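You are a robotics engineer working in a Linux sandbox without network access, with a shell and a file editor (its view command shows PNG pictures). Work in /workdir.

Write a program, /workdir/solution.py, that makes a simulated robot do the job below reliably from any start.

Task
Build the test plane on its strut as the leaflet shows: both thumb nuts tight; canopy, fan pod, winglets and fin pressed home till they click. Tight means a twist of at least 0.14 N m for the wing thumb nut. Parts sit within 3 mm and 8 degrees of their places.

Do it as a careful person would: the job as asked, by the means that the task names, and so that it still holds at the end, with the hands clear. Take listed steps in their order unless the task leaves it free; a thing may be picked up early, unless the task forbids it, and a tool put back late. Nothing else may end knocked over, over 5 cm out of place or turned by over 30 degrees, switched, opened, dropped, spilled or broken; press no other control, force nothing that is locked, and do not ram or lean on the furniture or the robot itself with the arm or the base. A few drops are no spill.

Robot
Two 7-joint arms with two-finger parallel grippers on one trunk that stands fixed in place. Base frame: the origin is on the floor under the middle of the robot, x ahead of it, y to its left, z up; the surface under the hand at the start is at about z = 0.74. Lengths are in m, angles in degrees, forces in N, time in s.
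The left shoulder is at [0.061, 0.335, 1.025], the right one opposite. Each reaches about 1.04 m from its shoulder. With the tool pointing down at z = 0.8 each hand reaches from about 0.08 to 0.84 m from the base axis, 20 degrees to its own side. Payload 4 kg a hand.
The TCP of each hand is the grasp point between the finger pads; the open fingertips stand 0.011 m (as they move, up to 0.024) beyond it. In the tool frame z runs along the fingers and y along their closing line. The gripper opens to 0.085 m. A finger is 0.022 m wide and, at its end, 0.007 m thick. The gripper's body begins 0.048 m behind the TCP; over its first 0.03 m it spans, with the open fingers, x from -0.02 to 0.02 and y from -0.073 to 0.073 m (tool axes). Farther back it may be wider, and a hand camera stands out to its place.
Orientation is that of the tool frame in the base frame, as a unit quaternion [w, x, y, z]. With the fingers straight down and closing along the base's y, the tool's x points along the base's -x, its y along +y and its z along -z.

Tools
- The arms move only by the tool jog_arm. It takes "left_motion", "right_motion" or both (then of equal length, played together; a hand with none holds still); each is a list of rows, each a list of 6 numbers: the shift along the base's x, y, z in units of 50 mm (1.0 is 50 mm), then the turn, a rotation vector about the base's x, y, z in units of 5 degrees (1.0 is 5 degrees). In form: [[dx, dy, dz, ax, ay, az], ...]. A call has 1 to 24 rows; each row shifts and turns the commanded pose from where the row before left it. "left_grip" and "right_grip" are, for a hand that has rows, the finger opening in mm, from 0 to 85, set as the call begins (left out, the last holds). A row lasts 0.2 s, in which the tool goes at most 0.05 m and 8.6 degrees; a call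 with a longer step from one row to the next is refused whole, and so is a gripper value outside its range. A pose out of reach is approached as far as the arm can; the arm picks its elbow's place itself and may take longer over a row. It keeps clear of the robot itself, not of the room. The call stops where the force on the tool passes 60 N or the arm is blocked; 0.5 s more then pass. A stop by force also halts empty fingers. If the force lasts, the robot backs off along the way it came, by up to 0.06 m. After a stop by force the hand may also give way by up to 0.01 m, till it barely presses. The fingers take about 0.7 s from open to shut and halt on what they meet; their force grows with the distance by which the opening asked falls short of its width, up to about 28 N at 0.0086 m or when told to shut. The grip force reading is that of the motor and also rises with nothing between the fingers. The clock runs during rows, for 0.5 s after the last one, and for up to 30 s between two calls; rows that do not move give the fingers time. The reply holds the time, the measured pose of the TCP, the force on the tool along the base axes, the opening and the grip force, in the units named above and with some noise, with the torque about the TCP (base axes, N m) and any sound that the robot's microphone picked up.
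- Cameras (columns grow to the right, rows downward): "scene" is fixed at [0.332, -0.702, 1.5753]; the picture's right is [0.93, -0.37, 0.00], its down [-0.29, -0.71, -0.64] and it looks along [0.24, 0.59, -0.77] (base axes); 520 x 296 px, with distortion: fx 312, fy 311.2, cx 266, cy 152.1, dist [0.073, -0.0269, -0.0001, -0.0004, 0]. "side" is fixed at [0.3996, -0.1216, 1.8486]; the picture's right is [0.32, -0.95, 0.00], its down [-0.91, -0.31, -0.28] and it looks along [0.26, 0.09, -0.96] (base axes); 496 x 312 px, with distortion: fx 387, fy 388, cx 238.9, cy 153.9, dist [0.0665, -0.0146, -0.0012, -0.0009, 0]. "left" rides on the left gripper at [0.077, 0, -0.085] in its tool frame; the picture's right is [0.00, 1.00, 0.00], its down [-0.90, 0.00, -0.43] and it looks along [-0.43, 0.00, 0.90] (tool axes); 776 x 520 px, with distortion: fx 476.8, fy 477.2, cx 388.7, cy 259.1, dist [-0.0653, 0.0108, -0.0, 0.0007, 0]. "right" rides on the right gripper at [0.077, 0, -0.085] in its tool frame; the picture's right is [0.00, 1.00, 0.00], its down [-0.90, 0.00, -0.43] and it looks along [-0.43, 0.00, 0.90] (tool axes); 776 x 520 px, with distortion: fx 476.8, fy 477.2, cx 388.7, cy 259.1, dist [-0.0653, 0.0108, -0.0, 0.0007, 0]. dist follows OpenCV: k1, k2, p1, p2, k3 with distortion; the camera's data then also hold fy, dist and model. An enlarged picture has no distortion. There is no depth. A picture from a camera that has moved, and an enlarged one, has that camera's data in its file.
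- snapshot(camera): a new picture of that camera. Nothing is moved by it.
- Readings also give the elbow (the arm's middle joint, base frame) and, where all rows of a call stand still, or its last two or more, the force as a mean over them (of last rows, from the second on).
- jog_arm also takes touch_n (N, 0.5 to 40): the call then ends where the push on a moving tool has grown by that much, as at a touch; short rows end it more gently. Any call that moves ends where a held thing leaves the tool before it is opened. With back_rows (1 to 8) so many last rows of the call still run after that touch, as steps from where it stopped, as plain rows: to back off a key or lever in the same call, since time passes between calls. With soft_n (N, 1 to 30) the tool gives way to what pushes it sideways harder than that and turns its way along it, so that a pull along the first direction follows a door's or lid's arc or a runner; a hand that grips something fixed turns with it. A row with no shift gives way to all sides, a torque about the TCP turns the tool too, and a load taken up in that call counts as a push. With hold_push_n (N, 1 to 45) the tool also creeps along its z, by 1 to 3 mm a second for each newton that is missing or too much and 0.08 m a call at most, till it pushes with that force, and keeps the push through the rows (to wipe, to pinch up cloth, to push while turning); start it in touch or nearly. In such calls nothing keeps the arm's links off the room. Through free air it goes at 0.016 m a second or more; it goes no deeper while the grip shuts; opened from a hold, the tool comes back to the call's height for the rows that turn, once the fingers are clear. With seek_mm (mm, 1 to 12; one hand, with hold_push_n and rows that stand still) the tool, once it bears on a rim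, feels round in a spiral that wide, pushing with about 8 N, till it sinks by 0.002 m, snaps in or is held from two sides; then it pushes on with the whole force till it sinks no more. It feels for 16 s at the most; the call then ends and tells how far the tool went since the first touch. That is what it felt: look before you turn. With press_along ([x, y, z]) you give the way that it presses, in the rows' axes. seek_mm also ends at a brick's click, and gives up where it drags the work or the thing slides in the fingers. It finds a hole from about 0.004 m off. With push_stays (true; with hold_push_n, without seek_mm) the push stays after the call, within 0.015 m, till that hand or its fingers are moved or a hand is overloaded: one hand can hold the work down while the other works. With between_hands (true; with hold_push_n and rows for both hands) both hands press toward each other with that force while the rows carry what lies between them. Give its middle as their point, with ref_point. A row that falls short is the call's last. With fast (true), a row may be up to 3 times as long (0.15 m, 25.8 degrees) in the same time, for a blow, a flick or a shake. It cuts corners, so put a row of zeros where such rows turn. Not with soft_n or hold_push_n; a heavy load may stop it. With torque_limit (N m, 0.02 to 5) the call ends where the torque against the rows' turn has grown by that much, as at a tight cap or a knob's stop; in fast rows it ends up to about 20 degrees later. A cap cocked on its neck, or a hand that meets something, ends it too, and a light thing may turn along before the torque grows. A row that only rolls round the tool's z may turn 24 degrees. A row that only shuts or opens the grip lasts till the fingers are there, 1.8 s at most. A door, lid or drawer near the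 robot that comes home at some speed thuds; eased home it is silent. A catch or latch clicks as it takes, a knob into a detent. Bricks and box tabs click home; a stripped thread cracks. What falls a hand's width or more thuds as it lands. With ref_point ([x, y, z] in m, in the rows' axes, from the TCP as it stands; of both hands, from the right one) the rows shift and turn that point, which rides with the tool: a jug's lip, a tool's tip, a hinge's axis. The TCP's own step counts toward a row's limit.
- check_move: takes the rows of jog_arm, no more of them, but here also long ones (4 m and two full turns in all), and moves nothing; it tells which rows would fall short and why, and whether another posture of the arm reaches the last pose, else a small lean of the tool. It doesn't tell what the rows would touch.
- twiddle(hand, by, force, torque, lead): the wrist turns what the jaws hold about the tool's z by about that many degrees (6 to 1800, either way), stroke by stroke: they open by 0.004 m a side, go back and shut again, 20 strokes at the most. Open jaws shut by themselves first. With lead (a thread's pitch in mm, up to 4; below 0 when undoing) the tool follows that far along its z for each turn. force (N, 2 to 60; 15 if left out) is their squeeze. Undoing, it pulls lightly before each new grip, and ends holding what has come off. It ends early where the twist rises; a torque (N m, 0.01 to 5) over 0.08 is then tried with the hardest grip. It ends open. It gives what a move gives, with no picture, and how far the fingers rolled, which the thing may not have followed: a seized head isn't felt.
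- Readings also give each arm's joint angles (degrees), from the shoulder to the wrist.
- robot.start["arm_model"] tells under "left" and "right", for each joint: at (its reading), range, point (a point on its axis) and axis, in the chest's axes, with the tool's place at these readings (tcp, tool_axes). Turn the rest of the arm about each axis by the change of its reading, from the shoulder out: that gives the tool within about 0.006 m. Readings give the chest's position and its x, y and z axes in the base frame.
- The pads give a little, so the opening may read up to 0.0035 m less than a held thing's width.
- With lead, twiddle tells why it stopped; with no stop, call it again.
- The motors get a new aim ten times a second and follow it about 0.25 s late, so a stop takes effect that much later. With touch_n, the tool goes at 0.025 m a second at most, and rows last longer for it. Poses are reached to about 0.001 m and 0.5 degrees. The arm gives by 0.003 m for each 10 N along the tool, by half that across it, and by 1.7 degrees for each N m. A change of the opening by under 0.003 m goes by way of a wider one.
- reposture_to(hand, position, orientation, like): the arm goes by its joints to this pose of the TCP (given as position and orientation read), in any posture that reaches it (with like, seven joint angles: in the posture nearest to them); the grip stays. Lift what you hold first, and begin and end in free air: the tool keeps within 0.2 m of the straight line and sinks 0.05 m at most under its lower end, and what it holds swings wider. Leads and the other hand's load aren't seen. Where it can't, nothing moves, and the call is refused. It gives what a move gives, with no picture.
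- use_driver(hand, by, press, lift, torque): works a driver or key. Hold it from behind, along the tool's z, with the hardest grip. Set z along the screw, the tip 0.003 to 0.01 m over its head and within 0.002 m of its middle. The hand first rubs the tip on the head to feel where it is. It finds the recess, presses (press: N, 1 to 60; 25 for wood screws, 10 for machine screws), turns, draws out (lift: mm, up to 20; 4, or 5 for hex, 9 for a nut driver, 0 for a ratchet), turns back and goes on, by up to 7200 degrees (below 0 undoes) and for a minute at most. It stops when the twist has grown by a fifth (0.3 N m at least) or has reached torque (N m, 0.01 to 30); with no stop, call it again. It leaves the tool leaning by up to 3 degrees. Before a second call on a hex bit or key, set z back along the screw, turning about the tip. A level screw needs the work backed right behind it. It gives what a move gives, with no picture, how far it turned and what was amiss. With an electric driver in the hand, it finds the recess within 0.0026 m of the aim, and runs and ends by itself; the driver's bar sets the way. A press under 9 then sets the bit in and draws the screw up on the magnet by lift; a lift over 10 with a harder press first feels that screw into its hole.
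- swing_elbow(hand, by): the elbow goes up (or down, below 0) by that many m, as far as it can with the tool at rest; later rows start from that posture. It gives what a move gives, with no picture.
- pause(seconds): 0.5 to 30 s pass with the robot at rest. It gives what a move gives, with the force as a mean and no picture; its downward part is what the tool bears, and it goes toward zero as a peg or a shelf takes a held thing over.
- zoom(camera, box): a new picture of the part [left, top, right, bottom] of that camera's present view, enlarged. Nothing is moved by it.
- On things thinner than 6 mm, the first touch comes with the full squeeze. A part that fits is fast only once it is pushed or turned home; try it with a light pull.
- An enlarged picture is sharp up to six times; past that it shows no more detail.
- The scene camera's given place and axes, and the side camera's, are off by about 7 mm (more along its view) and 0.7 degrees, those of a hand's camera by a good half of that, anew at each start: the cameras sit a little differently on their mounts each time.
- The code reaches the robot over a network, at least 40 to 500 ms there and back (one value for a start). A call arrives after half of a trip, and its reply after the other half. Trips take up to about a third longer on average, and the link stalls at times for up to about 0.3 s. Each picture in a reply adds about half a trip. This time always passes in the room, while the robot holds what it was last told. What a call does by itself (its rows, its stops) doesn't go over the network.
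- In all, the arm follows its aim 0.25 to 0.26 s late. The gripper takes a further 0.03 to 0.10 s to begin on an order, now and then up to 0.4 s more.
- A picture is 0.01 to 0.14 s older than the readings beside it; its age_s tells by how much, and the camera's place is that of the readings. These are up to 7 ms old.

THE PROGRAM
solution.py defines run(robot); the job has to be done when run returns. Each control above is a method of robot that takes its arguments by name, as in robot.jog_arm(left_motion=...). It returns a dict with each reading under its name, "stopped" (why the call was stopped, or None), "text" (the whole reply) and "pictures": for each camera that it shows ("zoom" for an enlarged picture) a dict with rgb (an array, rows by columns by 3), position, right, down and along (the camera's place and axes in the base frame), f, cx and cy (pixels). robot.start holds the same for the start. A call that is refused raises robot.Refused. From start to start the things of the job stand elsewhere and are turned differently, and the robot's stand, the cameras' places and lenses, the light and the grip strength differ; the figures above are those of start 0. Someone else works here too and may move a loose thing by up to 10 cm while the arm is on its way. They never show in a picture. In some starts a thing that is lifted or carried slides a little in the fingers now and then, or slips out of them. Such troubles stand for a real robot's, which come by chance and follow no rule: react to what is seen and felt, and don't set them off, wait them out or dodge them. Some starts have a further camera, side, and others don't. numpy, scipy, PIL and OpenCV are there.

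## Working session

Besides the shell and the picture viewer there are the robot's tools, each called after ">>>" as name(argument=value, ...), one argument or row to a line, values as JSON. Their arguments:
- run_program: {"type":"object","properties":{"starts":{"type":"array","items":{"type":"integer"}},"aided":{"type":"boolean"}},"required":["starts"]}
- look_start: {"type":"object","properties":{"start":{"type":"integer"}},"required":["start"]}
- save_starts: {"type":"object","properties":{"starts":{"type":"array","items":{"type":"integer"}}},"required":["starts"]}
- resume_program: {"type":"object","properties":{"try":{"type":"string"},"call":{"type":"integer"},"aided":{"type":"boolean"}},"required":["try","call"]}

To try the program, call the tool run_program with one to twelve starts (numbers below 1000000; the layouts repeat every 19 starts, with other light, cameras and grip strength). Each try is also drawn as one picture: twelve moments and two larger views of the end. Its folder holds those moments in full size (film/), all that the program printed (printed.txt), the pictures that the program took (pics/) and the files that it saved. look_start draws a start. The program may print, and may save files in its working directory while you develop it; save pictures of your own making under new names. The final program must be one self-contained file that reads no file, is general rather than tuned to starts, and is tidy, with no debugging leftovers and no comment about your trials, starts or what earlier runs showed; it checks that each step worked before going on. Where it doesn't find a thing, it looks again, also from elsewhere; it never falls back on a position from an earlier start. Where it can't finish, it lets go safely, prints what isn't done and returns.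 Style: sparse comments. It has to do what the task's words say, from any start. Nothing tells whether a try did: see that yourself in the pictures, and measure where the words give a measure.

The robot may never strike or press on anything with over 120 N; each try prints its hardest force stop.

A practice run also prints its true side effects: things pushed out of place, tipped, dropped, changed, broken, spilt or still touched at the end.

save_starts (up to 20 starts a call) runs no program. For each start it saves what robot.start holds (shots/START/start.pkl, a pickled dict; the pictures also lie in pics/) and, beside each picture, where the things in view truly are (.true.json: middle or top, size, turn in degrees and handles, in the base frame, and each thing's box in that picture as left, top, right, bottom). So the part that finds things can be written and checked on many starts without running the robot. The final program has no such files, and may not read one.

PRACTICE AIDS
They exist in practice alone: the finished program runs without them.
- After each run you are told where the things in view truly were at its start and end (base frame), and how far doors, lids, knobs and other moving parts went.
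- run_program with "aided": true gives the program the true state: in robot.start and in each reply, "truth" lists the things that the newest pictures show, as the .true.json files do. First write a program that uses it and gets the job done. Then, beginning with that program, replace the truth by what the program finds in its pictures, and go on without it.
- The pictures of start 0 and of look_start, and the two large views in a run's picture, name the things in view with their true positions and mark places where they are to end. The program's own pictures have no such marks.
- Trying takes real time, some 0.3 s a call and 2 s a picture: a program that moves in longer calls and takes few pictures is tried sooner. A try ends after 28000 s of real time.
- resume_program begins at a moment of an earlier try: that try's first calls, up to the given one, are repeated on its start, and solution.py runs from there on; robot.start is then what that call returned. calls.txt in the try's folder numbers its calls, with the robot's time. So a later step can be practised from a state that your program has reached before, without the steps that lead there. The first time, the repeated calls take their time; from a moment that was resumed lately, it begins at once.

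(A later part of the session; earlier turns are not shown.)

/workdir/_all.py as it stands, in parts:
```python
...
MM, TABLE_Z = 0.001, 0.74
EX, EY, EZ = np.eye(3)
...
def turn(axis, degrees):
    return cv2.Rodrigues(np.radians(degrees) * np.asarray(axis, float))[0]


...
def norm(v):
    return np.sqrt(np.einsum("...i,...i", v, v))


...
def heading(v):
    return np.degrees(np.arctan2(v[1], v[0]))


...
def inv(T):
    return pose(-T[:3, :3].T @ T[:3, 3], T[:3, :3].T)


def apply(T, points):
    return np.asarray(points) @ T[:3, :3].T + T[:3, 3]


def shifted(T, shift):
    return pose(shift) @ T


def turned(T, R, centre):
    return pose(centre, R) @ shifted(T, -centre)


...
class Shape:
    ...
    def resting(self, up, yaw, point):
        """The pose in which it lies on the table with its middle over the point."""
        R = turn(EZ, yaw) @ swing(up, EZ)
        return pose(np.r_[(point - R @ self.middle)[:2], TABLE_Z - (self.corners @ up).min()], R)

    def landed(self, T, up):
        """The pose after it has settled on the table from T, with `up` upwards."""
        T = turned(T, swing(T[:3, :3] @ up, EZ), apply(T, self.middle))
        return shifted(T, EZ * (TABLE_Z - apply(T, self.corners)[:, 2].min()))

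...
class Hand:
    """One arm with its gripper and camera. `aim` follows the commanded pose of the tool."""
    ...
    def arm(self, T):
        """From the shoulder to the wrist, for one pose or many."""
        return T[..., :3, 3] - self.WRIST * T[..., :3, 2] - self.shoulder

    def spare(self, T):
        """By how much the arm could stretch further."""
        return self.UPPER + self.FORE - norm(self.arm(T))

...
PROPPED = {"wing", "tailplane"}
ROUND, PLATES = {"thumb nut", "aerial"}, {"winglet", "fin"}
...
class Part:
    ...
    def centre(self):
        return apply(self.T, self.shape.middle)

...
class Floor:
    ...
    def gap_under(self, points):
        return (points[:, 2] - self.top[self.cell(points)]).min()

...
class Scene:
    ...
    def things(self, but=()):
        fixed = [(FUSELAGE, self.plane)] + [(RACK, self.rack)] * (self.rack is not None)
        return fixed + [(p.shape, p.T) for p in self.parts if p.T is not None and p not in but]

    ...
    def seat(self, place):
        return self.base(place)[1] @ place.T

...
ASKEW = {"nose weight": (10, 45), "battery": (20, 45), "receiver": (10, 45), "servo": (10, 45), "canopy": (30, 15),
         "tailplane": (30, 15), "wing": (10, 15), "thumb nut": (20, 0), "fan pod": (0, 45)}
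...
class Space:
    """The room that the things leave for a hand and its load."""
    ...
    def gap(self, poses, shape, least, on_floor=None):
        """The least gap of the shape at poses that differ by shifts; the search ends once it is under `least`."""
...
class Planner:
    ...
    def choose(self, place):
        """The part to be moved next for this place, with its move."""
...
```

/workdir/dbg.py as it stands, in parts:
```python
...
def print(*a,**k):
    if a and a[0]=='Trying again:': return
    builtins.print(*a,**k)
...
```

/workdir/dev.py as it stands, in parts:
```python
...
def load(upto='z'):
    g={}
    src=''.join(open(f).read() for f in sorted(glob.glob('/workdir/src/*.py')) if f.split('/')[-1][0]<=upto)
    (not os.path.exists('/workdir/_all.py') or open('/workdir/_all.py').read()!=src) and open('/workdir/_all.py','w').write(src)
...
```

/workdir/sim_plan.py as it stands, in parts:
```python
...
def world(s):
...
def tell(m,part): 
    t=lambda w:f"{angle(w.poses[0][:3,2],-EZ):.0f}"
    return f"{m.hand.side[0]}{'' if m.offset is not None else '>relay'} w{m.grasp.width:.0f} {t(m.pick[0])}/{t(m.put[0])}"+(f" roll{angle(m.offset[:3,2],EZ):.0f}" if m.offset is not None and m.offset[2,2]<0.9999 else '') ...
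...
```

>>> run_program(
  starts=[38,42,44,47],
)

```text
start 38: the program ran to its end; ended at 1095 s after 484 calls; force stops 0; side effects: none; picture: runs/028_start38/film.png
truly, at the start (base frame, m): nose weight middle [0.581, -0.482, 0.751], turned 27.0 degrees; flight battery middle [0.765, -0.431, 0.755], turned -153.0 degrees; receiver middle [0.858, -0.317, 0.755], turned -164.0 degrees; tail servo middle [0.728, -0.216, 0.755], turned 81.0 degrees; tail servo middle [0.529, -0.205, 0.755], turned -107.0 degrees; main wing middle [0.518, 0.138, 0.752], turned -100.0 degrees; tailplane middle [0.559, 0.302, 0.742], turned -66.0 degrees; aerial middle [0.765, -0.285, 0.776], turned -90.0 degrees; canopy middle [0.795, 0.069, 0.752], turned -122.0 degrees; fan pod middle [0.726, -0.135, 0.763], turned 46.0 degrees; tail fin middle [0.635, -0.287, 0.779], turned -90.0 degrees; wing thumb nut middle [0.589, 0.039, 0.746], turned 68.0 degrees; wing thumb nut middle [0.566, -0.365, 0.746], turned -115.0 degrees; winglet middle [0.68, -0.289, 0.77], turned -90.0 degrees; winglet middle [0.723, -0.289, 0.77], turned -90.0 degrees
truly, at the end (base frame, m): nose weight middle [0.675, 0.117, 0.824], turned 91.0 degrees; flight battery middle [0.675, 0.083, 0.821], turned -91.0 degrees; receiver middle [0.675, 0.049, 0.821], turned -91.0 degrees; tail servo middle [0.675, -0.102, 0.82], turned -90.0 degrees; tail servo middle [0.675, -0.066, 0.82], turned -90.0 degrees; main wing middle [0.675, -0.009, 0.831], turned -90.0 degrees; tailplane middle [0.675, -0.19, 0.822], turned -90.0 degrees; aerial middle [0.675, -0.127, 0.838], turned -90.0 degrees; canopy middle [0.675, 0.083, 0.832], turned -90.0 degrees; fan pod middle [0.675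, -0.007, 0.857], turned -90.0 degrees; tail fin middle [0.675, -0.192, 0.847], turned -90.0 degrees; wing thumb nut middle [0.713, -0.006, 0.835], turned 116.0 degrees; wing thumb nut middle [0.637, -0.006, 0.835], turned -41.0 degrees; winglet middle [0.816, -0.013, 0.843], turned -90.0 degrees; winglet middle [0.534, -0.013, 0.843], turned -90.0 degrees
The test plane is built.
sim time 1094.9 calls 484 pictures 76 cpu 85

start 42: the program ran to its end; ended at 1058 s after 481 calls; force stops 0; side effects: none; picture: runs/028_start42/film.png
truly, at the start (base frame, m): nose weight middle [0.446, -0.179, 0.751], turned 57.0 degrees; flight battery middle [0.49, -0.522, 0.755], turned 28.0 degrees; receiver middle [0.7, -0.283, 0.755], turned -97.0 degrees; tail servo middle [0.817, -0.436, 0.755], turned 69.0 degrees; tail servo middle [0.483, -0.239, 0.755], turned 88.0 degrees; main wing middle [0.625, 0.155, 0.766], turned -90.0 degrees; tailplane middle [0.674, 0.285, 0.742], turned -89.0 degrees; aerial middle [0.715, -0.385, 0.776], turned -90.0 degrees; canopy middle [0.44, 0.038, 0.752], turned -39.0 degrees; fan pod middle [0.523, -0.055, 0.763], turned -112.0 degrees; tail fin middle [0.585, -0.387, 0.779], turned -90.0 degrees; wing thumb nut middle [0.537, -0.124, 0.746], turned -143.0 degrees; wing thumb nut middle [0.714, -0.005, 0.746], turned 172.0 degrees; winglet middle [0.63, -0.388, 0.77], turned -90.0 degrees; winglet middle [0.673, -0.388, 0.77], turned -90.0 degrees
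truly, at the end (base frame, m): nose weight middle [0.625, 0.017, 0.824], turned 90.0 degrees; flight battery middle [0.625, -0.017, 0.821], turned 90.0 degrees; receiver middle [0.625, -0.051, 0.821], turned 90.0 degrees; tail servo middle [0.625, -0.201, 0.82], turned -90.0 degrees; tail servo middle [0.625, -0.165, 0.82], turned -90.0 degrees; main wing middle [0.626, -0.11, 0.831], turned -90.0 degrees; tailplane middle [0.625, -0.29, 0.822], turned -91.0 degrees; aerial middle [0.625, -0.227, 0.838], turned -90.0 degrees; canopy middle [0.625, -0.017, 0.832], turned -90.0 degrees; fan pod middle [0.626, -0.108, 0.857], turned -90.0 degrees; tail fin middle [0.625, -0.292, 0.847], turned -91.0 degrees; wing thumb nut middle [0.587, -0.106, 0.835], turned -162.0 degrees; wing thumb nut middle [0.663, -0.106, 0.835], turned 155.0 degrees; winglet middle [0.485, -0.114, 0.843], turned -90.0 degrees; winglet middle [0.767, -0.114, 0.843], turned -90.0 degrees
The test plane is built.
sim time 1058.4 calls 481 pictures 77 cpu 76

start 44: the program ran to its end; ended at 1076 s after 508 calls; force stops 0; side effects: none; picture: runs/028_start44/film.png
truly, at the start (base frame, m): nose weight middle [0.402, -0.315, 0.751], turned 10.0 degrees; flight battery middle [0.525, -0.148, 0.755], turned 48.0 degrees; receiver middle [0.675, -0.426, 0.755], turned 171.0 degrees; tail servo middle [0.513, -0.315, 0.755], turned 91.0 degrees; tail servo middle [0.709, -0.56, 0.755], turned -45.0 degrees; main wing middle [0.508, 0.074, 0.752], turned -164.0 degrees; tailplane middle [0.632, 0.334, 0.742], turned -103.0 degrees; aerial middle [0.765, -0.335, 0.776], turned -90.0 degrees; canopy middle [0.559, -0.233, 0.752], turned -176.0 degrees; fan pod middle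 [0.52, -0.397, 0.763], turned -130.0 degrees; tail fin middle [0.635, -0.337, 0.779], turned -90.0 degrees; wing thumb nut middle [0.596, -0.122, 0.746], turned -11.0 degrees; wing thumb nut middle [0.778, -0.253, 0.746], turned 36.0 degrees; winglet middle [0.68, -0.338, 0.77], turned -90.0 degrees; winglet middle [0.723, -0.338, 0.77], turned -90.0 degrees
truly, at the end (base frame, m): nose weight middle [0.675, 0.067, 0.824], turned 90.0 degrees; flight battery middle [0.675, 0.032, 0.821], turned -90.0 degrees; receiver middle [0.675, -0.001, 0.821], turned 90.0 degrees; tail servo middle [0.675, -0.115, 0.82], turned -90.0 degrees; tail servo middle [0.675, -0.152, 0.82], turned -90.0 degrees; main wing middle [0.676, -0.06, 0.831], turned -90.0 degrees; tailplane middle [0.675, -0.24, 0.822], turned -90.0 degrees; aerial middle [0.675, -0.176, 0.838], turned -90.0 degrees; canopy middle [0.675, 0.033, 0.832], turned -90.0 degrees; fan pod middle [0.676, -0.058, 0.857], turned -90.0 degrees; tail fin middle [0.675, -0.242, 0.847], turned -90.0 degrees; wing thumb nut middle [0.713, -0.056, 0.835], turned -73.0 degrees; wing thumb nut middle [0.637, -0.056, 0.835], turned 141.0 degrees; winglet middle [0.817, -0.063, 0.843], turned -90.0 degrees; winglet middle [0.535, -0.063, 0.843], turned -90.0 degrees
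The test plane is built.
sim time 1075.9 calls 508 pictures 78 cpu 77

start 47: the program ran to its end; ended at 242 s after 102 calls; force stops 0; side effects: none; picture: runs/028_start47/film.png
truly, at the start (base frame, m): nose weight middle [0.66, -0.319, 0.751], turned 7.0 degrees; flight battery middle [0.727, -0.011, 0.755], turned -115.0 degrees; receiver middle [0.578, -0.312, 0.755], turned -128.0 degrees; tail servo middle [0.762, -0.196, 0.755], turned -129.0 degrees; tail servo middle [0.37, 0.013, 0.755], turned -72.0 degrees; main wing middle [0.625, 0.405, 0.766], turned -90.0 degrees; tailplane middle [0.649, 0.544, 0.742], turned -117.0 degrees; aerial middle [0.715, -0.135, 0.776], turned -90.0 degrees; canopy middle [0.479, 0.024, 0.752], turned -33.0 degrees; fan pod middle [0.516, 0.248, 0.763], turned -57.0 degrees; tail fin middle [0.585, -0.137, 0.779], turned -90.0 degrees; wing thumb nut middle [0.373, -0.139, 0.746], turned -109.0 degrees; wing thumb nut middle [0.728, 0.196, 0.746], turned 90.0 degrees; winglet middle [0.63, -0.139, 0.77], turned -90.0 degrees; winglet middle [0.673, -0.139, 0.77], turned -90.0 degrees
truly, at the end (base frame, m): flight battery middle [0.639, 0.017, 0.755], turned -111.0 degrees; receiver middle [0.578, -0.312, 0.755], turned -128.0 degrees; tail servo middle [0.762, -0.196, 0.755], turned -129.0 degrees; tail servo middle [0.37, 0.013, 0.755], turned -72.0 degrees; main wing middle [0.625, 0.405, 0.766], turned -90.0 degrees; tailplane middle [0.649, 0.544, 0.742], turned -117.0 degrees; aerial middle [0.715, -0.135, 0.776], turned -90.0 degrees; canopy middle [0.479, 0.024, 0.752], turned -33.0 degrees; fan pod middle [0.516, 0.248, 0.763], turned -57.0 degrees; tail fin middle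 [0.585, -0.137, 0.779], turned -90.0 degrees; wing thumb nut middle [0.373, -0.139, 0.746], turned -109.0 degrees; wing thumb nut middle [0.728, 0.196, 0.746], turned 90.0 degrees; winglet middle [0.63, -0.139, 0.77], turned -90.0 degrees; winglet middle [0.673, -0.139, 0.77], turned -90.0 degrees; leaflet middle [0.897, 0.144, 0.873], turned -87.0 degrees
stopped on purpose
sim time 241.4 calls 102 pictures 27 cpu 59
```

```bash
cd /workdir; for s in 38 42 44; do echo $s; grep -n '!!' runs/028_start$s/log.txt | cut -c1-170; done; grep -n -A400 '== DONE nose' runs/028_start47/log.txt | cut -c1-200 | head -90
```

```text
38
42
440:!! TROUBLE the fingers missed the thumb nut
441:!! step the fingers missed the thumb nut
44
107:!! TROUBLE a part slipped out of the fingers
108:!! step a part slipped out of the fingers
314:!! NOT DONE canopy
315:!! TROUBLE the canopy is not home
316:!! step the canopy is not home
367:!! TROUBLE the fingers missed the tailplane
368:!! step the fingers missed the tailplane
113:== DONE nose weight
114--- state 70
115-== MOVE battery right mount w23 sqTrue tilt 25/25 cost 1.4 from [727.4 -11.6 739.9] [65.8  0.  -0. ] to [624.7 233.1 810.3] [90.  0. -0.]
116-#71 t166 jog_ l motion=14 -> [ 299.3  329.8 1055.7] tilt0 F [0.1, 0.8, 0.2] w30.3 J [-8.  2.]
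117-#72 t169 jog_ r motion=12 grip=37.0 -> [712.1 -44.9 970.4] tilt25 F [-0.3, -0.4, 0.2] w37.1 J [-2. 57.]
118-#73 t171 jog_ r motion=6 -> [712.1 -45.3 846.3] tilt25 F [-0.2, -0.8, 0.1] w37.1 J [-3. 64.]
119-#74 picture v074 zoom
120-   fit check battery score 0.81 n92 moved [0.3 1.  0. ] [ 0.   0.  -0.7]
121-   alike 0.95 1368
122-#75 t175 jog_ r touch_n=4 motion=9 -> [722.  -19.4 786.4] tilt25 F [0.5, -0.3, -0.6] w37.1 J [-3. 63.]
123-#76 t176 jog_ r touch_n=4 motion=2 -> [723.5 -17.4 782.7] tilt25 F [0.0, 0.4, -0.6] w37.1 J [-2. 63.]
124-#77 t177 jog_ r motion=1 -> [723.6 -17.4 781.8] tilt25 F [0.4, -0.1, 0.3] w37.1 J [-3. 63.]
125-#78 t178 jog_ r motion=1 -> [723.6 -17.4 781.9] tilt25 F [0.6, -0.6, 0.7] w37.1 J [-3. 63.]
126-#79 t179 jog_ r motion=3 grip=0.0 -> [723.4 -17.  781.8] tilt25 F [0.2, -0.7, -0.2] w0.0 J [-3. 62.]
127-#80 t181 jog_ r motion=1 grip=37.0 -> [723.4 -17.  781.9] tilt25 F [1.0, 0.5, -0.3] w37.2 J [-3. 62.]
128-#81 t182 jog_ r motion=6 -> [710.2 -44.1 845.5] tilt25 F [1.3, 0.0, -0.4] w37.2 J [-3. 62.]
129-!! TROUBLE the fingers missed the battery
130-!! step the fingers missed the battery
131--- state 81
132-#82 t186 jog_ r motion=13 grip=85.0 -> [727.5 -12.2 969.9] tilt15 F [-0.5, -0.4, 0.5] w84.9 J [ 25. -23.]
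133-#83 t188 repo r  -> [729.2 -11.4 970.9] tilt15 F [-0.1, -0.2, 1.1] w84.9 J [  1. -28.]
134-#84 t189 jog_ r motion=3 -> [728.6 -11.3 934.6] tilt15 F [0.7, 0.5, -0.5] w84.9 J [  1. -29.]
135-#85 picture v085 wide
136-  sightings battery 2 0 [[633.0, 18.0, 748.0]] true None
137-  guesses [633.  18. 748.] [[0.88, 0.88], [0.93, 0.93]] 0.6s
138-#86 t195 jog_ r motion=15 -> [ 301.6 -328.4 1054.4] tilt0 F [0.3, -0.2, -0.2] w84.9 J [ 6. -2.]
139-#87 t198 jog_ l motion=12 grip=85.0 -> [624.   -2.1 969.9] tilt5 F [-0.3, 0.5, 0.2] w85.2 J [-24.  52.]
140-#88 t200 repo l  -> [623.6  -2.2 969.6] tilt5 F [1.3, 0.1, 0.1] w85.2 J [-0. 58.]
141-#89 t202 jog_ l motion=5 -> [632.6  -8.3 868.3] tilt5 F [-0.6, 0.9, -0.3] w85.2 J [-1. 57.]
142-#90 picture v090 zoom
143-#91 t207 jog_ l motion=23 grip=85.0 -> [643.7  41.7 970.2] tilt5 F [0.1, 0.5, 0.3] w85.2 J [ 14. -85.]
144-#92 t209 jog_ l motion=5 -> [643.1  42.  867.9] tilt5 F [0.1, -0.1, -0.4] w85.2 J [ 13. -82.]
145-#93 picture v093 zoom
146-  sightings battery 2 2 [[642.0, 25.0, 768.0], [643.0, 37.0, 748.0]] true None
147-  guesses [642.  25. 768.] [[0.83, 0.82], [0.82, 0.82]] 1.4s
148-== FOUND battery [638.8  16.9 754.8] up [-0. -0.  1.] tilt 0 score 0.82 alike 0.97 7.4s true None
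149-!! step no way to take the battery
150--- state 93
151-#94 t227 jog_ l motion=12 grip=85.0 -> [639.9  17.4 969.8] tilt15 F [0.2, -0.2, 0.3] w85.2 J [  7. -31.]
152-#95 t228 jog_ l motion=3 -> [639.8  17.3 933.5] tilt15 F [-0.5, 0.1, -0.7] w85.2 J [  7. -32.]
153-#96 picture v096 wide
154-  sightings battery 2 0 [[636.0, 17.0, 748.0]] true None
155-  guesses [636.  17. 748.] [[0.96, 0.96], [0.95, 0.94]] 0.5s
156-#97 t233 jog_ l motion=14 grip=85.0 -> [624.9  -1.6 970.5] tilt5 F [0.2, -0.3, 0.2] w85.2 J [-11.  55.]
157-#98 t234 jog_ l motion=5 -> [634.9  -9.2 872.5] tilt5 F [-0.9, 0.6, 0.1] w85.2 J [-10.  54.]
158-#99 picture v099 zoom
159-#100 t240 jog_ l motion=23 grip=85.0 -> [646.5  40.2 970.9] tilt5 F [-0.3, 0.0, 0.5] w85.2 J [  4. -88.]
160-#101 t241 jog_ l motion=5 -> [646.7  39.6 872.4] tilt5 F [-0.7, 0.4, -0.2] w85.2 J [  4. -86.]
161-#102 picture v102 zoom
162-  sightings battery 2 2 [[642.0, 24.0, 768.0], [642.0, 37.0, 748.0]] true None
163-  guesses [642.  24. 768.] [[0.83, 0.83], [0.83, 0.83]] 1.4s
164-== FOUND battery [638.6  16.7 754.8] up [-0.  0.  1.] tilt 0 score 0.81 alike 0.97 7.5s true None
165-!! step no way to take the battery
```

View /workdir/runs/028_start47/film.png

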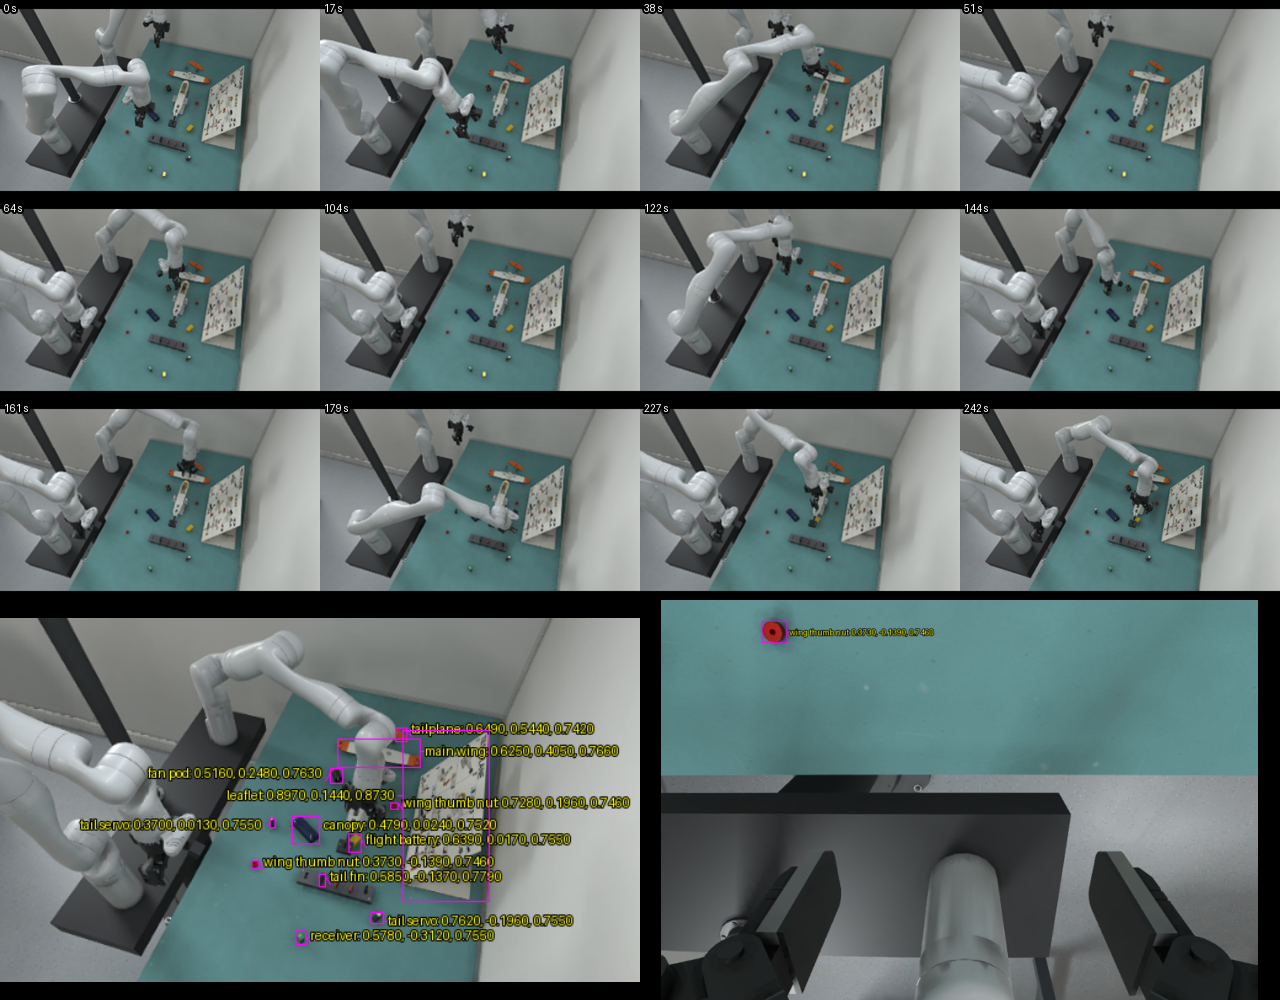

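```bash
cd /workdir && sed -n 60,200p dev.py | grep -n "def " ; python3 - <<'E'
import pickle,numpy as np
st=pickle.load(open('/workdir/shots/9/start.pkl','rb'))
m=st['arm_model']['right']
print(m['range'],m['at'])
print(np.round(m['point'],3),np.round(m['axis'],2))
E
grep -n -B12 -A25 'slipped' runs/028_start44/log.txt | cut -c1-190 | head -70
```

```text
13:def fingers(pic):
19:def load_views(folder,pat='*'):
26:def true_things(s):
37:def run_view(folder,name):
40:def run_fits(folder,name): return [f for f in pk(f'/workdir/runs/{folder}/fits.pk') if f[0]==name]
41:def shape_of(k): return FUSELAGE if k in('joined','fuselage') else RACK if k=='rack' else SHAPES[k]
42:def survey_of(folder):
49:def scene_of(st):
[[-175.0, 175.0], [-126.0, 126.0], [-175.0, 175.0], [2.0, 145.0], [-175.0, 175.0], [-117.0, 117.0], [-175.0, 175.0]] [13.22, 19.83, -24.75, 71.56, 8.17, 90.29, 143.4]
[[ 0.06  -0.33  -0.128]
 [ 0.061 -0.335  0.   ]
 [ 0.132 -0.325  0.198]
 [ 0.198 -0.304  0.397]
 [ 0.361 -0.174  0.399]
 [ 0.446 -0.111  0.399]
 [ 0.446 -0.111  0.232]] [[ 0.    0.    1.  ]
 [-0.23  0.97  0.  ]
 [-0.33 -0.08 -0.94]
 [-0.59  0.79  0.14]
 [-0.8  -0.6  -0.01]
 [-0.6   0.8   0.  ]
 [-0.   -0.    1.  ]]
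95-#57 t134 repo r  -> [ 300.7 -330.3 1055. ] tilt0 F [-0.8, -0.1, -0.9] w21.8 J [-0.  0.]
96-#58 t137 jog_ l motion=13 grip=37.0 -> [ 525.9 -142.5  968. ] tilt0 F [0.3, 0.5, 0.4] w36.1 J [ -2. -94.]
97-#59 t138 repo l  -> [ 523.2 -149.2  969.6] tilt0 F [0.7, -0.7, -0.3] w36.1 J [ -2. -94.]
98-#60 t139 jog_ l motion=5 -> [ 525.3 -146.8  851.5] tilt0 F [-0.9, 0.6, 0.1] w36.1 J [ -2. -94.]
99-#61 picture v061 zoom
100-   fit check battery score 0.86 n147 moved [ 1.6 -0.5  0. ] [ 0.  0. -0.]
101-   alike 0.95 1492
102-#62 t143 jog_ l touch_n=4 motion=9 -> [ 525.2 -148.6  785.6] tilt0 F [0.2, -0.4, -0.1] w36.1 J [ -1. -94.]
103-#63 t144 jog_ l touch_n=4 motion=2 -> [ 525.6 -149.   781.5] tilt0 F [-0.3, -0.8, 0.5] w36.1 J [ -1. -94.]
104-#64 t145 jog_ l motion=1 -> [ 524.7 -148.   780.9] tilt0 F [-0.4, -0.9, 0.4] w36.1 J [ -1. -94.]
105-#65 t146 jog_ l motion=3 grip=0.0 -> [ 525.1 -147.9  781.7] tilt0 F [1.3, 1.0, 3.1] w22.7 J [ -1. -94.]
106-#66 t148 jog_ l motion=13 -> [ 525.8 -148.3  944.6] tilt1 F [0.2, -1.4, 2.8] w0.2 J [ -0. -94.] stopped in row 8 (left hand): the held thing left the tool; 
107:!! TROUBLE a part slipped out of the fingers
108:!! step a part slipped out of the fingers
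109--- state 66
110-#67 t152 jog_ l motion=14 -> [ 296.3  331.8 1049.4] tilt0 F [-0.8, -0.5, -0.3] w0.2 J [ 7. -2.]
111-#68 t153 repo l  -> [ 299.9  330.7 1054.8] tilt0 F [-0.7, 0.9, -0.2] w0.2 J [ 0. -0.]
112-#69 t156 jog_ r motion=7 grip=85.0 -> [ 528.2 -147.7  971.9] tilt15 F [-0.8, -0.3, -0.2] w85.2 J [-10. -34.]
113-#70 t158 jog_ r motion=3 -> [ 528.5 -148.5  933.8] tilt15 F [0.6, 0.1, 0.0] w85.2 J [ -9. -36.]
114-#71 picture v071 wide
115-  sightings battery 2 0 [] true None
116-#72 t162 jog_ r motion=14 grip=85.0 -> [527.2 -96.6 971. ] tilt0 F [0.1, -0.2, 0.5] w85.2 J [-33.  49.]
117-#73 t164 repo r  -> [526.7 -96.8 970.4] tilt0 F [0.3, 0.1, 0.0] w85.2 J [ 0. 64.]
118-#74 t166 jog_ r motion=3 -> [524.3 -95.8 927.9] tilt0 F [0.3, 0.6, -0.6] w85.2 J [-0. 63.]
119-#75 picture v075 wide
120-  sightings battery 2 2 [[526.0, -148.0, 757.0]] true None
121-  guesses [ 526. -148.  757.] [[0.96, 0.96], [0.9, 0.9]] 1.8s
122-#76 t170 jog_ r motion=3 grip=85.0 -> [ 525.8 -121.   971.8] tilt5 F [0.1, 0.2, 0.2] w85.2 J [ 1. 62.]
123-#77 t171 jog_ r motion=5 -> [ 526.  -122.4  865.1] tilt5 F [-1.1, 0.3, -0.7] w85.2 J [ 0. 61.]
124-#78 picture v078 zoom
125-#79 t177 jog_ r motion=24 grip=85.0 -> [ 526.3 -167.6  970.6] tilt5 F [1.0, -0.2, -0.1] w85.2 J [ 36. -65.]
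126-#80 t178 jog_ r motion=3 grip=85.0 -> [ 526.4 -175.1  970.3] tilt5 F [0.4, 0.2, 0.2] w85.2 J [ 43. -84.]
127-#81 t181 repo r  -> [ 526.8 -175.2  970.8] tilt5 F [0.2, -0.9, 1.2] w85.2 J [   2. -103.]
128-#82 t182 jog_ r motion=5 -> [ 527.4 -173.4  864.8] tilt5 F [0.6, -0.2, -0.2] w85.2 J [   1. -101.]
129-#83 picture v083 zoom
130-  sightings battery 2 2 [[526.0, -149.0, 757.0]] true None
131-  guesses [ 526. -149.  757.] [[0.95, 0.94], [0.91, 0.9]] 1.6s
132-== FOUND battery [ 526.3 -149.3  755. ] up [-0. -0.  1.] tilt 0 score 0.84 alike 0.97 9.8s true None
133-#84 t197 jog_ r motion=16 grip=85.0 -> [ 542.9 -150.7  969.7] tilt0 F [-0.7, 0.1, 0.0] w85.2 J [-18. -28.]
```

```bash
cd /workdir && sed -n 268,372p runs/028_start44/log.txt | cut -c1-190; sed -n 425,442p runs/028_start42/log.txt | cut -c1-190; sed -n '/def scene_of/,/^def [a-z]/p' dev.py
```

```text
#162 t338 jog_ r motion=24 grip=85.0 -> [ 563.7 -160.   972.2] tilt23 F [0.5, 0.0, 1.4] w85.2 J [-19.  42.]
#163 t339 jog_ r motion=2 grip=85.0 -> [ 552.4 -159.9  971.7] tilt25 F [-0.3, 0.7, 1.2] w85.2 J [-21.  50.]
#164 t341 repo r  -> [ 553.6 -160.1  969.8] tilt25 F [-0.4, -1.4, 0.6] w85.2 J [-1. 58.]
#165 t342 jog_ r motion=5 -> [ 552.7 -160.8  855.4] tilt25 F [-0.6, 0.4, 0.3] w85.2 J [-1. 51.]
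#166 picture v166 zoom
   fit either_end canopy score 0.88 n184 moved [0.3 0.6 0.1] [-0.  -0.  -0.1]
   fit either_end canopy score 0.75 n184 moved [ 0.8 -0.1  0.1] [ 0. -0.  0.]
== MOVE canopy right mount w38 sqTrue tilt 5/5 cost 0.2 from [ 558.6 -232.4  739.6] [ 4.4 -0.  -0. ] to [674.5  33.4 819.9] [90.1  0.  -0. ]
#167 t346 jog_ r motion=16 grip=52.0 -> [ 550.7 -232.9  969.7] tilt5 F [-0.1, -0.1, -0.7] w52.0 J [14. -1.]
#168 t348 jog_ r motion=6 -> [ 551.  -235.4  835. ] tilt5 F [-1.4, 0.8, 0.2] w52.0 J [11.  1.]
#169 picture v169 zoom
   fit check canopy score 0.84 n168 moved [-0.1  0.1 -0. ] [-0. -0.  0.]
   alike 0.92 4234
#170 t352 jog_ r touch_n=4 motion=9 -> [ 556.1 -231.9  771. ] tilt5 F [-0.4, 0.3, -0.3] w52.0 J [9. 2.]
#171 t353 jog_ r touch_n=4 motion=2 -> [ 557.9 -232.4  765. ] tilt5 F [0.4, 0.9, 0.6] w52.0 J [9. 2.]
#172 t354 jog_ r motion=1 -> [ 557.9 -232.2  767.3] tilt5 F [0.3, 0.3, -0.5] w52.0 J [9. 2.]
#173 t355 jog_ r motion=3 grip=0.0 -> [ 557.9 -232.2  767.4] tilt5 F [0.6, -0.9, 0.4] w39.0 J [9. 2.]
#174 t360 jog_ r motion=19 -> [649.   17.8 970.5] tilt5 F [0.2, -0.5, -0.2] w39.0 J [-8. 60.]
#175 t362 jog_ r motion=5 -> [676.7  31.8 882. ] tilt5 F [-0.1, 0.2, -0.7] w39.0 J [-7. 60.]
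#176 picture v176 zoom
   hold canopy  [-1.5  0.3 -0. ] [-0.  -0.1  0.1] true None
   fit aligned joined score 0.59 n74 moved [0.2 0.3 0. ] [-0.  0. -0.]
#177 t363 jog_ r touch_n=8 motion=2 -> [674.9  33.1 865.1] tilt6 F [-0.1, 0.1, 0.2] w39.0 J [-8. 60.]
#178 t366 jog_ r touch_n=4 motion=10 -> [675.1  33.2 849.1] tilt5 F [-0.5, -2.9, -1.6] w39.0 J [-8. 60.] stopped in row 9 (right hand): TOUCH; 
#179 t368 jog_ r hold_push_n=10 press_along=[0.0, -0.0, -1.0] motion=6 -> [675.3  36.  849.8] tilt5 F [-1.2, 0.3, 8.8] w39.0 J [-8. 60.]
#180 t369 jog_ r hold_push_n=16 press_along=[0.0, -0.0, -1.0] motion=6 -> [675.3  36.  849.7] tilt5 F [-3.7, -2.6, 16.4] w39.0 J [-8. 60.]
#181 t371 jog_ r motion=1 grip=46.0 -> [675.7  35.6 849.8] tilt5 F [-0.3, 0.5, -0.8] w45.5 J [-8. 60.]
#182 t373 jog_ r motion=6 -> [676.3  28.7 905.9] tilt5 F [-0.2, -0.1, 0.9] w45.5 J [-8. 60.]
#183 picture v183 zoom
   fit aligned joined score 0.73 n75 moved [-0.7 -0.   0. ] [-0. -0. -0.]
   fit in_place canopy score 0.73 n168 moved [ 0.2 -0.1  0. ] [-0.  -0.1  0.1]
   fit in_place canopy score 0.81 n168 moved [-0.3 -0.6  1. ] [0.1 0.  0.1]
   fit in_place canopy score 0.81 n168 moved [-0.2 -0.5 -1.2] [0.1 0.1 0.1]
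   fit in_place canopy score 0.64 n168 moved [ 0.1 -0.1  0. ] [-0.1  0.1  0. ]
   alike 0.91 4216
== SITS canopy [ 0.2 -0.1  0. ] [ 0.1 -0.1 -0. ] None
== PRESS
#184 t378 jog_ r motion=14 -> [ 301.6 -332.4 1039.5] tilt0 F [-0.1, 0.1, 0.4] w45.5 J [11. -1.]
#185 t380 repo r  -> [ 300.4 -330.4 1054.8] tilt0 F [1.2, 0.6, 0.5] w45.5 J [-0.  0.]
#186 t383 jog_ l motion=11 grip=1.0 -> [659.7  38.2 971.2] tilt0 F [0.3, 1.1, 1.3] w0.0 J [-8. -2.]
#187 t385 jog_ l motion=5 -> [672.2  32.1 879.1] tilt0 F [-0.2, 0.7, -0.3] w0.0 J [-8. -3.]
#188 t387 jog_ l touch_n=2 motion=10 -> [673.3  33.1 871.2] tilt0 F [0.0, -0.4, 0.4] w0.0 J [-8. -3.] stopped in row 7 (left hand): TOUCH; 
#189 t389 jog_ l hold_push_n=10 press_along=[-0.0, -0.0, -1.0] motion=6 -> [673.7  33.  871. ] tilt1 F [-3.8, 1.5, 9.8] w0.0 J [-8. -3.]
#190 t390 jog_ l hold_push_n=18 press_along=[-0.0, -0.0, -1.0] motion=6 -> [673.6  32.9 870.8] tilt1 F [-8.5, 3.4, 18.1] w0.0 J [-8. -3.]
#191 t392 jog_ l hold_push_n=26 press_along=[-0.0, -0.0, -1.0] motion=6 -> [673.6  32.9 870.7] tilt1 F [-10.1, 2.8, 25.6] w0.0 J [-8. -3.]
#192 t394 jog_ l motion=4 -> [674.7  33.  898.5] tilt0 F [-0.4, -0.4, 1.1] w0.0 J [-8. -2.]
!! NOT DONE canopy
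!! TROUBLE the canopy is not home
!! step the canopy is not home
-- state 192
== MOVE canopy left mount w38 sqTrue tilt 0/0 cost 0.0 from [674.6  33.6 819.9] [90.3 -0.1 -0. ] to [674.5  33.4 819.9] [90.1  0.  -0. ]
#193 t398 jog_ l motion=17 grip=52.0 -> [660.7  40.7 949. ] tilt0 F [0.2, -0.6, -0.3] w52.5 J [  10. -113.]
#194 t399 repo l  -> [661.5  40.2 970.4] tilt0 F [0.0, -0.7, -0.4] w52.5 J [   1. -116.]
#195 t400 jog_ l motion=3 -> [673.9  35.  916.1] tilt0 F [-0.1, -0.5, -0.3] w52.5 J [   1. -115.]
#196 picture v196 zoom
   fit check canopy score 0.61 n168 moved [ 0.5 -0.8  0. ] [-0.   0.  -0.4]
   alike 0.93 1872
#197 t404 jog_ l touch_n=4 motion=9 -> [675.6  34.8 851.1] tilt0 F [0.4, 0.3, -0.4] w52.5 J [   1. -115.]
#198 t405 jog_ l touch_n=4 motion=2 -> [675.   34.6 846.7] tilt0 F [-0.7, 0.1, 0.6] w52.5 J [   2. -115.]
#199 t406 jog_ l motion=3 grip=0.0 -> [674.9  34.5 846.7] tilt0 F [-0.2, 0.9, -0.1] w38.5 J [   2. -115.]
#200 t409 jog_ l motion=7 -> [660.9  40.5 968.2] tilt0 F [0.5, 0.0, -1.1] w38.5 J [   2. -115.]
#201 t411 jog_ l motion=4 -> [675.1  34.5 880.1] tilt0 F [0.2, 0.9, 1.1] w38.5 J [   2. -115.]
#202 picture v202 zoom
   hold canopy  [ 0.9 -0.6 -0. ] [ 0.  -0.1 -0. ] true None
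   fit aligned joined score 0.50 n50 moved [ 0.2  0.  -0. ] [-0.  0. -0.]
#203 t413 jog_ l touch_n=8 motion=2 -> [676.6  32.8 866.3] tilt0 F [0.3, -0.4, -0.2] w38.5 J [   3. -115.]
#204 t416 jog_ l touch_n=4 motion=10 -> [674.8  32.8 846. ] tilt0 F [1.9, -2.9, 0.9] w38.5 J [   3. -115.]
#205 t417 jog_ l hold_push_n=10 press_along=[0.0, -0.0, -1.0] motion=6 -> [674.9  32.5 845.3] tilt1 F [-1.0, -1.6, 9.5] w38.5 J [   3. -116.]
#206 t419 jog_ l hold_push_n=16 press_along=[0.0, -0.0, -1.0] motion=6 -> [674.8  31.4 842.8] tilt0 F [-1.6, -1.1, 14.2] w38.5 J [   3. -115.] heard: snap
#207 t421 jog_ l motion=1 grip=46.0 -> [674.7  31.5 842.6] tilt1 F [0.5, 0.5, -0.6] w45.4 J [   3. -115.]
#208 t423 jog_ l motion=6 -> [673.8  34.4 899.5] tilt0 F [-0.1, -0.7, 0.6] w45.4 J [   3. -115.]
== DONE canopy
-- state 208
#209 t425 jog_ l motion=10 grip=85.0 -> [637.3 370.4 959.6] tilt5 F [0.4, 0.2, -0.9] w85.2 J [ -3. -70.]
#210 t426 repo l  -> [639.6 370.8 970.8] tilt5 F [0.4, -0.6, 0.0] w85.2 J [  0. -69.]
#211 t428 jog_ l motion=5 -> [639.4 371.7 873.6] tilt5 F [-0.4, -0.1, 0.5] w85.2 J [  1. -67.]
#212 picture v212 zoom
#213 t434 jog_ l motion=24 grip=85.0 -> [625.6 305.3 971.1] tilt5 F [0.6, 0.5, 0.3] w85.2 J [-32.  68.]
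#214 t435 jog_ l motion=2 grip=85.0 -> [623.9 299.7 970.2] tilt5 F [-0.3, -0.6, -0.4] w85.2 J [-35.  81.]
#215 t437 repo l  -> [623.4 298.4 970.5] tilt5 F [0.1, 0.2, 0.6] w85.2 J [ 1. 97.]
#216 t439 jog_ l motion=5 -> [623.6 300.3 871.8] tilt5 F [0.2, 0.5, -0.2] w85.2 J [ 1. 95.]
#217 picture v217 zoom
   fit either_end tailplane score 0.96 n678 moved [-0.7 -0.4  0.2] [-0.2  8.1 -0.1]
   fit either_end tailplane score 0.94 n678 moved [-0.  -0.   1.2] [0. 0. 0.]
   fit either_end tailplane score 0.38 n678 moved [ 1.  -0.   0.3] [-0.1  5.9 -0.1]
   fit either_end tailplane score 0.36 n678 moved [-0.5  0.   0. ] [ 0. -0. -0.]
== MOVE tailplane left relay w40 sqTrue tilt 0/0 cost 0.6 from [632.3 333.9 741.2] [76.6  0.   0. ] to [ 400. -100.  740.] [0. 0. 0.]
#218 t443 jog_ l motion=15 grip=54.0 -> [618.2 336.4 969.7] tilt0 F [-0.6, 0.2, -0.4] w54.5 J [20. 23.]
#219 t445 repo l  -> [618.  337.3 970.6] tilt0 F [-0.4, 0.1, 0.5] w54.5 J [-0. 14.]
#220 t447 jog_ l motion=6 -> [618.1 339.4 836.8] tilt0 F [0.8, 1.1, -0.2] w54.5 J [-0. 14.]
#221 picture v221 zoom
   fit check tailplane score 0.94 n928 moved [ 0.  -0.1  0.1] [ 0.1  0.1 -0. ]
   fit check tailplane score 0.92 n928 moved [ 0.  -0.   1.1] [ 0.  0. -0.]
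   alike 0.94 4679
#222 t451 jog_ l touch_n=4 motion=9 -> [618.7 337.7 769.4] tilt0 F [-0.2, 0.4, 0.0] w54.5 J [-0. 14.]
#223 t452 jog_ l touch_n=4 motion=2 -> [618.1 336.6 765. ] tilt0 F [0.3, 0.5, 0.8] w54.5 J [-0. 14.]
#224 t454 jog_ l motion=3 grip=0.0 -> [620.  336.9 768.9] tilt0 F [0.5, 1.1, 6.2] w0.0 J [-0. 14.]
#225 t456 jog_ l motion=1 grip=54.0 -> [620.  336.9 769. ] tilt0 F [0.2, -0.4, 0.0] w54.1 J [-0. 14.]
#226 t457 jog_ l motion=6 -> [619.1 338.6 836.9] tilt0 F [-0.7, 0.0, -0.6] w54.1 J [-0. 14.]
!! TROUBLE the fingers missed the tailplane
!! step the fingers missed the tailplane
-- state 226
#227 t459 jog_ l motion=7 grip=85.0 -> [634.6 335.4 971.5] tilt15 F [-0.4, -0.9, -0.8] w85.3 J [2. 2.]
#228 t461 jog_ l motion=3 -> [633.5 335.5 933.2] tilt15 F [0.3, -0.9, 0.1] w85.3 J [2. 2.]
#229 picture v229 wide
== DONE wing
-- state 260
== MOVE thumb nut right mount w20 sqTrue tilt 0/0 cost 0.0 from [ 380.9 -120.   740. ] [0. 0. 0.] to [ 587.2 -105.5  834.1] [89.9  0.   0. ]
#261 t547 jog_ l motion=14 -> [ 298.4  328.7 1055. ] tilt0 F [-0.9, 0.4, 0.4] w26.1 J [ 9. -2.]
#262 t550 jog_ r motion=12 grip=34.0 -> [ 380.2 -119.8  968.9] tilt0 F [-0.3, -0.4, 0.2] w34.7 J [   1. -123.]
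#263 t552 jog_ r motion=6 -> [ 380.3 -119.8  837.7] tilt0 F [-0.1, -0.3, 0.1] w34.7 J [   1. -122.]
#264 picture v264 zoom
   fit check thumb nut score 0.89 n56 moved [0.5 0.5 0. ] [ 0.  0. -0.]
   alike 0.88 370
#265 t556 jog_ r touch_n=4 motion=9 -> [ 380.4 -121.4  772.2] tilt0 F [0.5, 0.6, -0.1] w34.7 J [   1. -121.]
#266 t557 jog_ r touch_n=4 motion=2 -> [ 380.5 -121.5  767.8] tilt0 F [0.3, 0.3, 0.2] w34.7 J [   1. -120.]
#267 t558 jog_ r motion=1 -> [ 381.2 -120.2  767.9] tilt0 F [0.4, 0.7, -0.2] w34.7 J [   2. -121.]
#268 t560 jog_ r motion=3 grip=0.0 -> [ 381.5 -119.7  767.1] tilt0 F [-0.4, -0.8, 0.5] w0.1 J [   2. -121.]
#269 t561 jog_ r motion=1 grip=34.0 -> [ 381.5 -119.7  767.1] tilt0 F [0.5, 0.0, 0.5] w34.1 J [   2. -121.]
#270 t563 jog_ r motion=6 -> [ 380.1 -120.8  837.2] tilt0 F [-0.5, 0.4, -0.2] w34.1 J [   3. -121.]
!! TROUBLE the fingers missed the thumb nut
!! step the fingers missed the thumb nut
-- state 270
def scene_of(st):
    sc=Scene(st['plane'],leaflet()); sc.rack=st['rack']
    sc.floor=Floor([],[]); sc.floor.bare=st['floor'][0]; sc.floor.top=np.where(st['floor'][1]<0.745,TABLE_Z,st['floor'][1].astype(float))
    for p,x in zip(sc.parts,st['parts']): p.__dict__.update(x)
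    sc.filled={sc.places[i]:sc.parts[j] for i,j in st['filled'].items()}; return sc
```

```bash
cd /workdir && cat > sim_mov.py <<'E'
"""moved (upright) or dropped parts: python3 sim_mov.py moved|dropped first last [v]"""
from sim_plan import *
if os.environ.get('FREE'):
    _p=Hand.posture
    def posture(s,T):
        j,_=_p(s,T); return j,(j[...,5]<113)&(norm(s.arm(T))>0.3)&(s.spare(T)>0)
    Hand.posture=posture
def upto(sc,place):
    for q in sc.places:
        if q is place: break
        p=[p for p in sc.parts if p.kind==q.kind and not p.mounted][0]
        p.T=sc.seat(q); p.mounted=True; sc.filled[q]=p
def free(sc,p,T):
    pts=apply(T,p.shape.skin)
    return sc.floor.gap_under(pts)>-1e-4 and Space(sc.things([p]),sc.floor).gap([T],p.shape,1.5*MM)>=1.5*MM
def case(mode,seed):
    rng=np.random.default_rng(seed); s=rng.integers(19); sc,hands=world(s); pl=Planner(sc,hands)
    while True:
        place=sc.places[rng.integers(len(sc.places))]
        if mode=='moved' and place.kind in ASKEW or mode=='dropped' and place.kind not in PROPPED: break
    if place.kind=='winglet': place=[q for q in sc.places if q.kind=='winglet'][-1]
    upto(sc,place); p=[p for p in sc.parts if p.kind==place.kind and not p.mounted][0]
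    for o in sc.parts:
        if o.kind==p.kind and o is not p and not o.mounted: o.T=None
    for k in range(500):
        if mode=='moved':
            T=p.shape.landed(turned(shifted(p.T,turn(EZ,rng.random()*360)@EX*rng.uniform(0.05,0.1)),turn(EZ,rng.normal(0,8)),p.centre),EZ)
        else:
            u=rng.random()*(rng.random()<0.5); pt=p.centre*(1-u)+sc.seat(place)[:3,3]*u+rng.normal(0,0.04,3)
            ups=list(p.stances); ups=[u for u in ups if abs(u[2])<0.3] if p.kind in PLATES|{'aerial'} else ups
            if p.kind in PLATES: ups=[EY,-EY]
            T=p.shape.resting(ups[rng.integers(len(ups))],rng.random()*360,pt)
        if free(sc,p,T): break
    p.T=T; p.depth=0; return s,sc,pl,place,p
def solve(sc,pl,place,p):
    out=[]
    for k in range(7):
        c=pl.choose(place)
        if not c: return 'FAIL',out
        q,m=c; out.append((q.kind+' ')*(q is not p)+(tell(m,q) if m.grasp else f'{m.hand.side[0]} push {norm((m.landing-q.T)[:3,3])*1000:.0f}'))
        if m.offset is not None: return k+1,out
        q.T=m.landing; q.depth=0
    return 'LOOP',out
if __name__=='__main__':
    n=collections.Counter()
    for seed in (range(int(sys.argv[2]),int(sys.argv[3])) if sys.argv[2]!='-' else map(int,sys.argv[3].split(','))):
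        s,sc,pl,place,p=case(sys.argv[1],seed); t0=time.time()
        txt=f"{seed} L{s} {p.kind} up{np.round(p.T[2,:3],1)} at {np.round(p.centre[:2],2)} rel {np.round(apply(inv(sc.plane),p.centre)[:2]*1000)} yaw {heading(p.T[:3,0]):.0f}"
        r,out=solve(sc,pl,place,p); n[r]+=1
        if isinstance(r,str) or len(sys.argv)>4 or time.time()-t0>40: print(r,txt,f'{time.time()-t0:.0f}s','|'.join(out[:4 if r=='LOOP' else 9]),flush=True)
    print(dict(n))
E
python3 -c "import dev"; (timeout 560 python3 sim_mov.py moved 0 150 > /tmp/a.txt 2>&1 &  FREE=1 timeout 560 python3 sim_mov.py moved 0 150 > /tmp/b.txt 2>&1; wait; cat /tmp/a.txt; echo FREE; cat /tmp/b.txt)
```

```text
FAIL 47 L1 thumb nut up[0. 0. 1.] at [ 0.71 -0.14] rel [-132.  -35.] yaw -163 4s 
FAIL 51 L7 servo up[0. 0. 1.] at [ 0.71 -0.24] rel [-133.  -32.] yaw -99 9s 
FAIL 69 L1 thumb nut up[0. 0. 1.] at [ 0.67 -0.17] rel [-157.    8.] yaw -160 9s 
FAIL 76 L10 fan pod up[0. 0. 1.] at [ 0.64 -0.08] rel [-122.  -16.] yaw -37 2s 
FAIL 94 L0 servo up[0. 0. 1.] at [ 0.69 -0.16] rel [-154.  -19.] yaw -95 12s 
FAIL 108 L0 fan pod up[0. 0. 1.] at [ 0.68 -0.17] rel [-160.   -7.] yaw -143 2s 
FAIL 118 L7 thumb nut up[0. 0. 1.] at [ 0.76 -0.11] rel [ -2. -81.] yaw -122 5s 
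FAIL 124 L16 fan pod up[0. 0. 1.] at [ 0.85 -0.03] rel [ -18. -179.] yaw -144 1s 
FAIL 146 L16 fan pod up[0. 0. 1.] at [0.72 0.04] rel [ 46. -49.] yaw -160 2s 
FAIL 148 L1 thumb nut up[0. 0. 1.] at [0.72 0.05] rel [ 58. -48.] yaw -152 6s 
{1: 121, 2: 18, 3: 1, 'FAIL': 10}
FREE
FAIL 47 L1 thumb nut up[0. 0. 1.] at [ 0.71 -0.14] rel [-132.  -35.] yaw -163 5s 
FAIL 51 L7 servo up[0. 0. 1.] at [ 0.71 -0.24] rel [-133.  -32.] yaw -99 13s 
FAIL 76 L10 fan pod up[0. 0. 1.] at [ 0.64 -0.08] rel [-122.  -16.] yaw -37 3s 
FAIL 94 L0 servo up[0. 0. 1.] at [ 0.69 -0.16] rel [-154.  -19.] yaw -95 23s 
FAIL 108 L0 fan pod up[0. 0. 1.] at [ 0.68 -0.17] rel [-160.   -7.] yaw -143 5s 
FAIL 118 L7 thumb nut up[0. 0. 1.] at [ 0.76 -0.11] rel [ -2. -81.] yaw -122 5s 
FAIL 124 L16 fan pod up[0. 0. 1.] at [ 0.85 -0.03] rel [ -18. -179.] yaw -144 1s 
FAIL 146 L16 fan pod up[0. 0. 1.] at [0.72 0.04] rel [ 46. -49.] yaw -160 2s 
FAIL 148 L1 thumb nut up[0. 0. 1.] at [0.72 0.05] rel [ 58. -48.] yaw -152 6s 
{1: 124, 2: 16, 3: 1, 'FAIL': 9}
```

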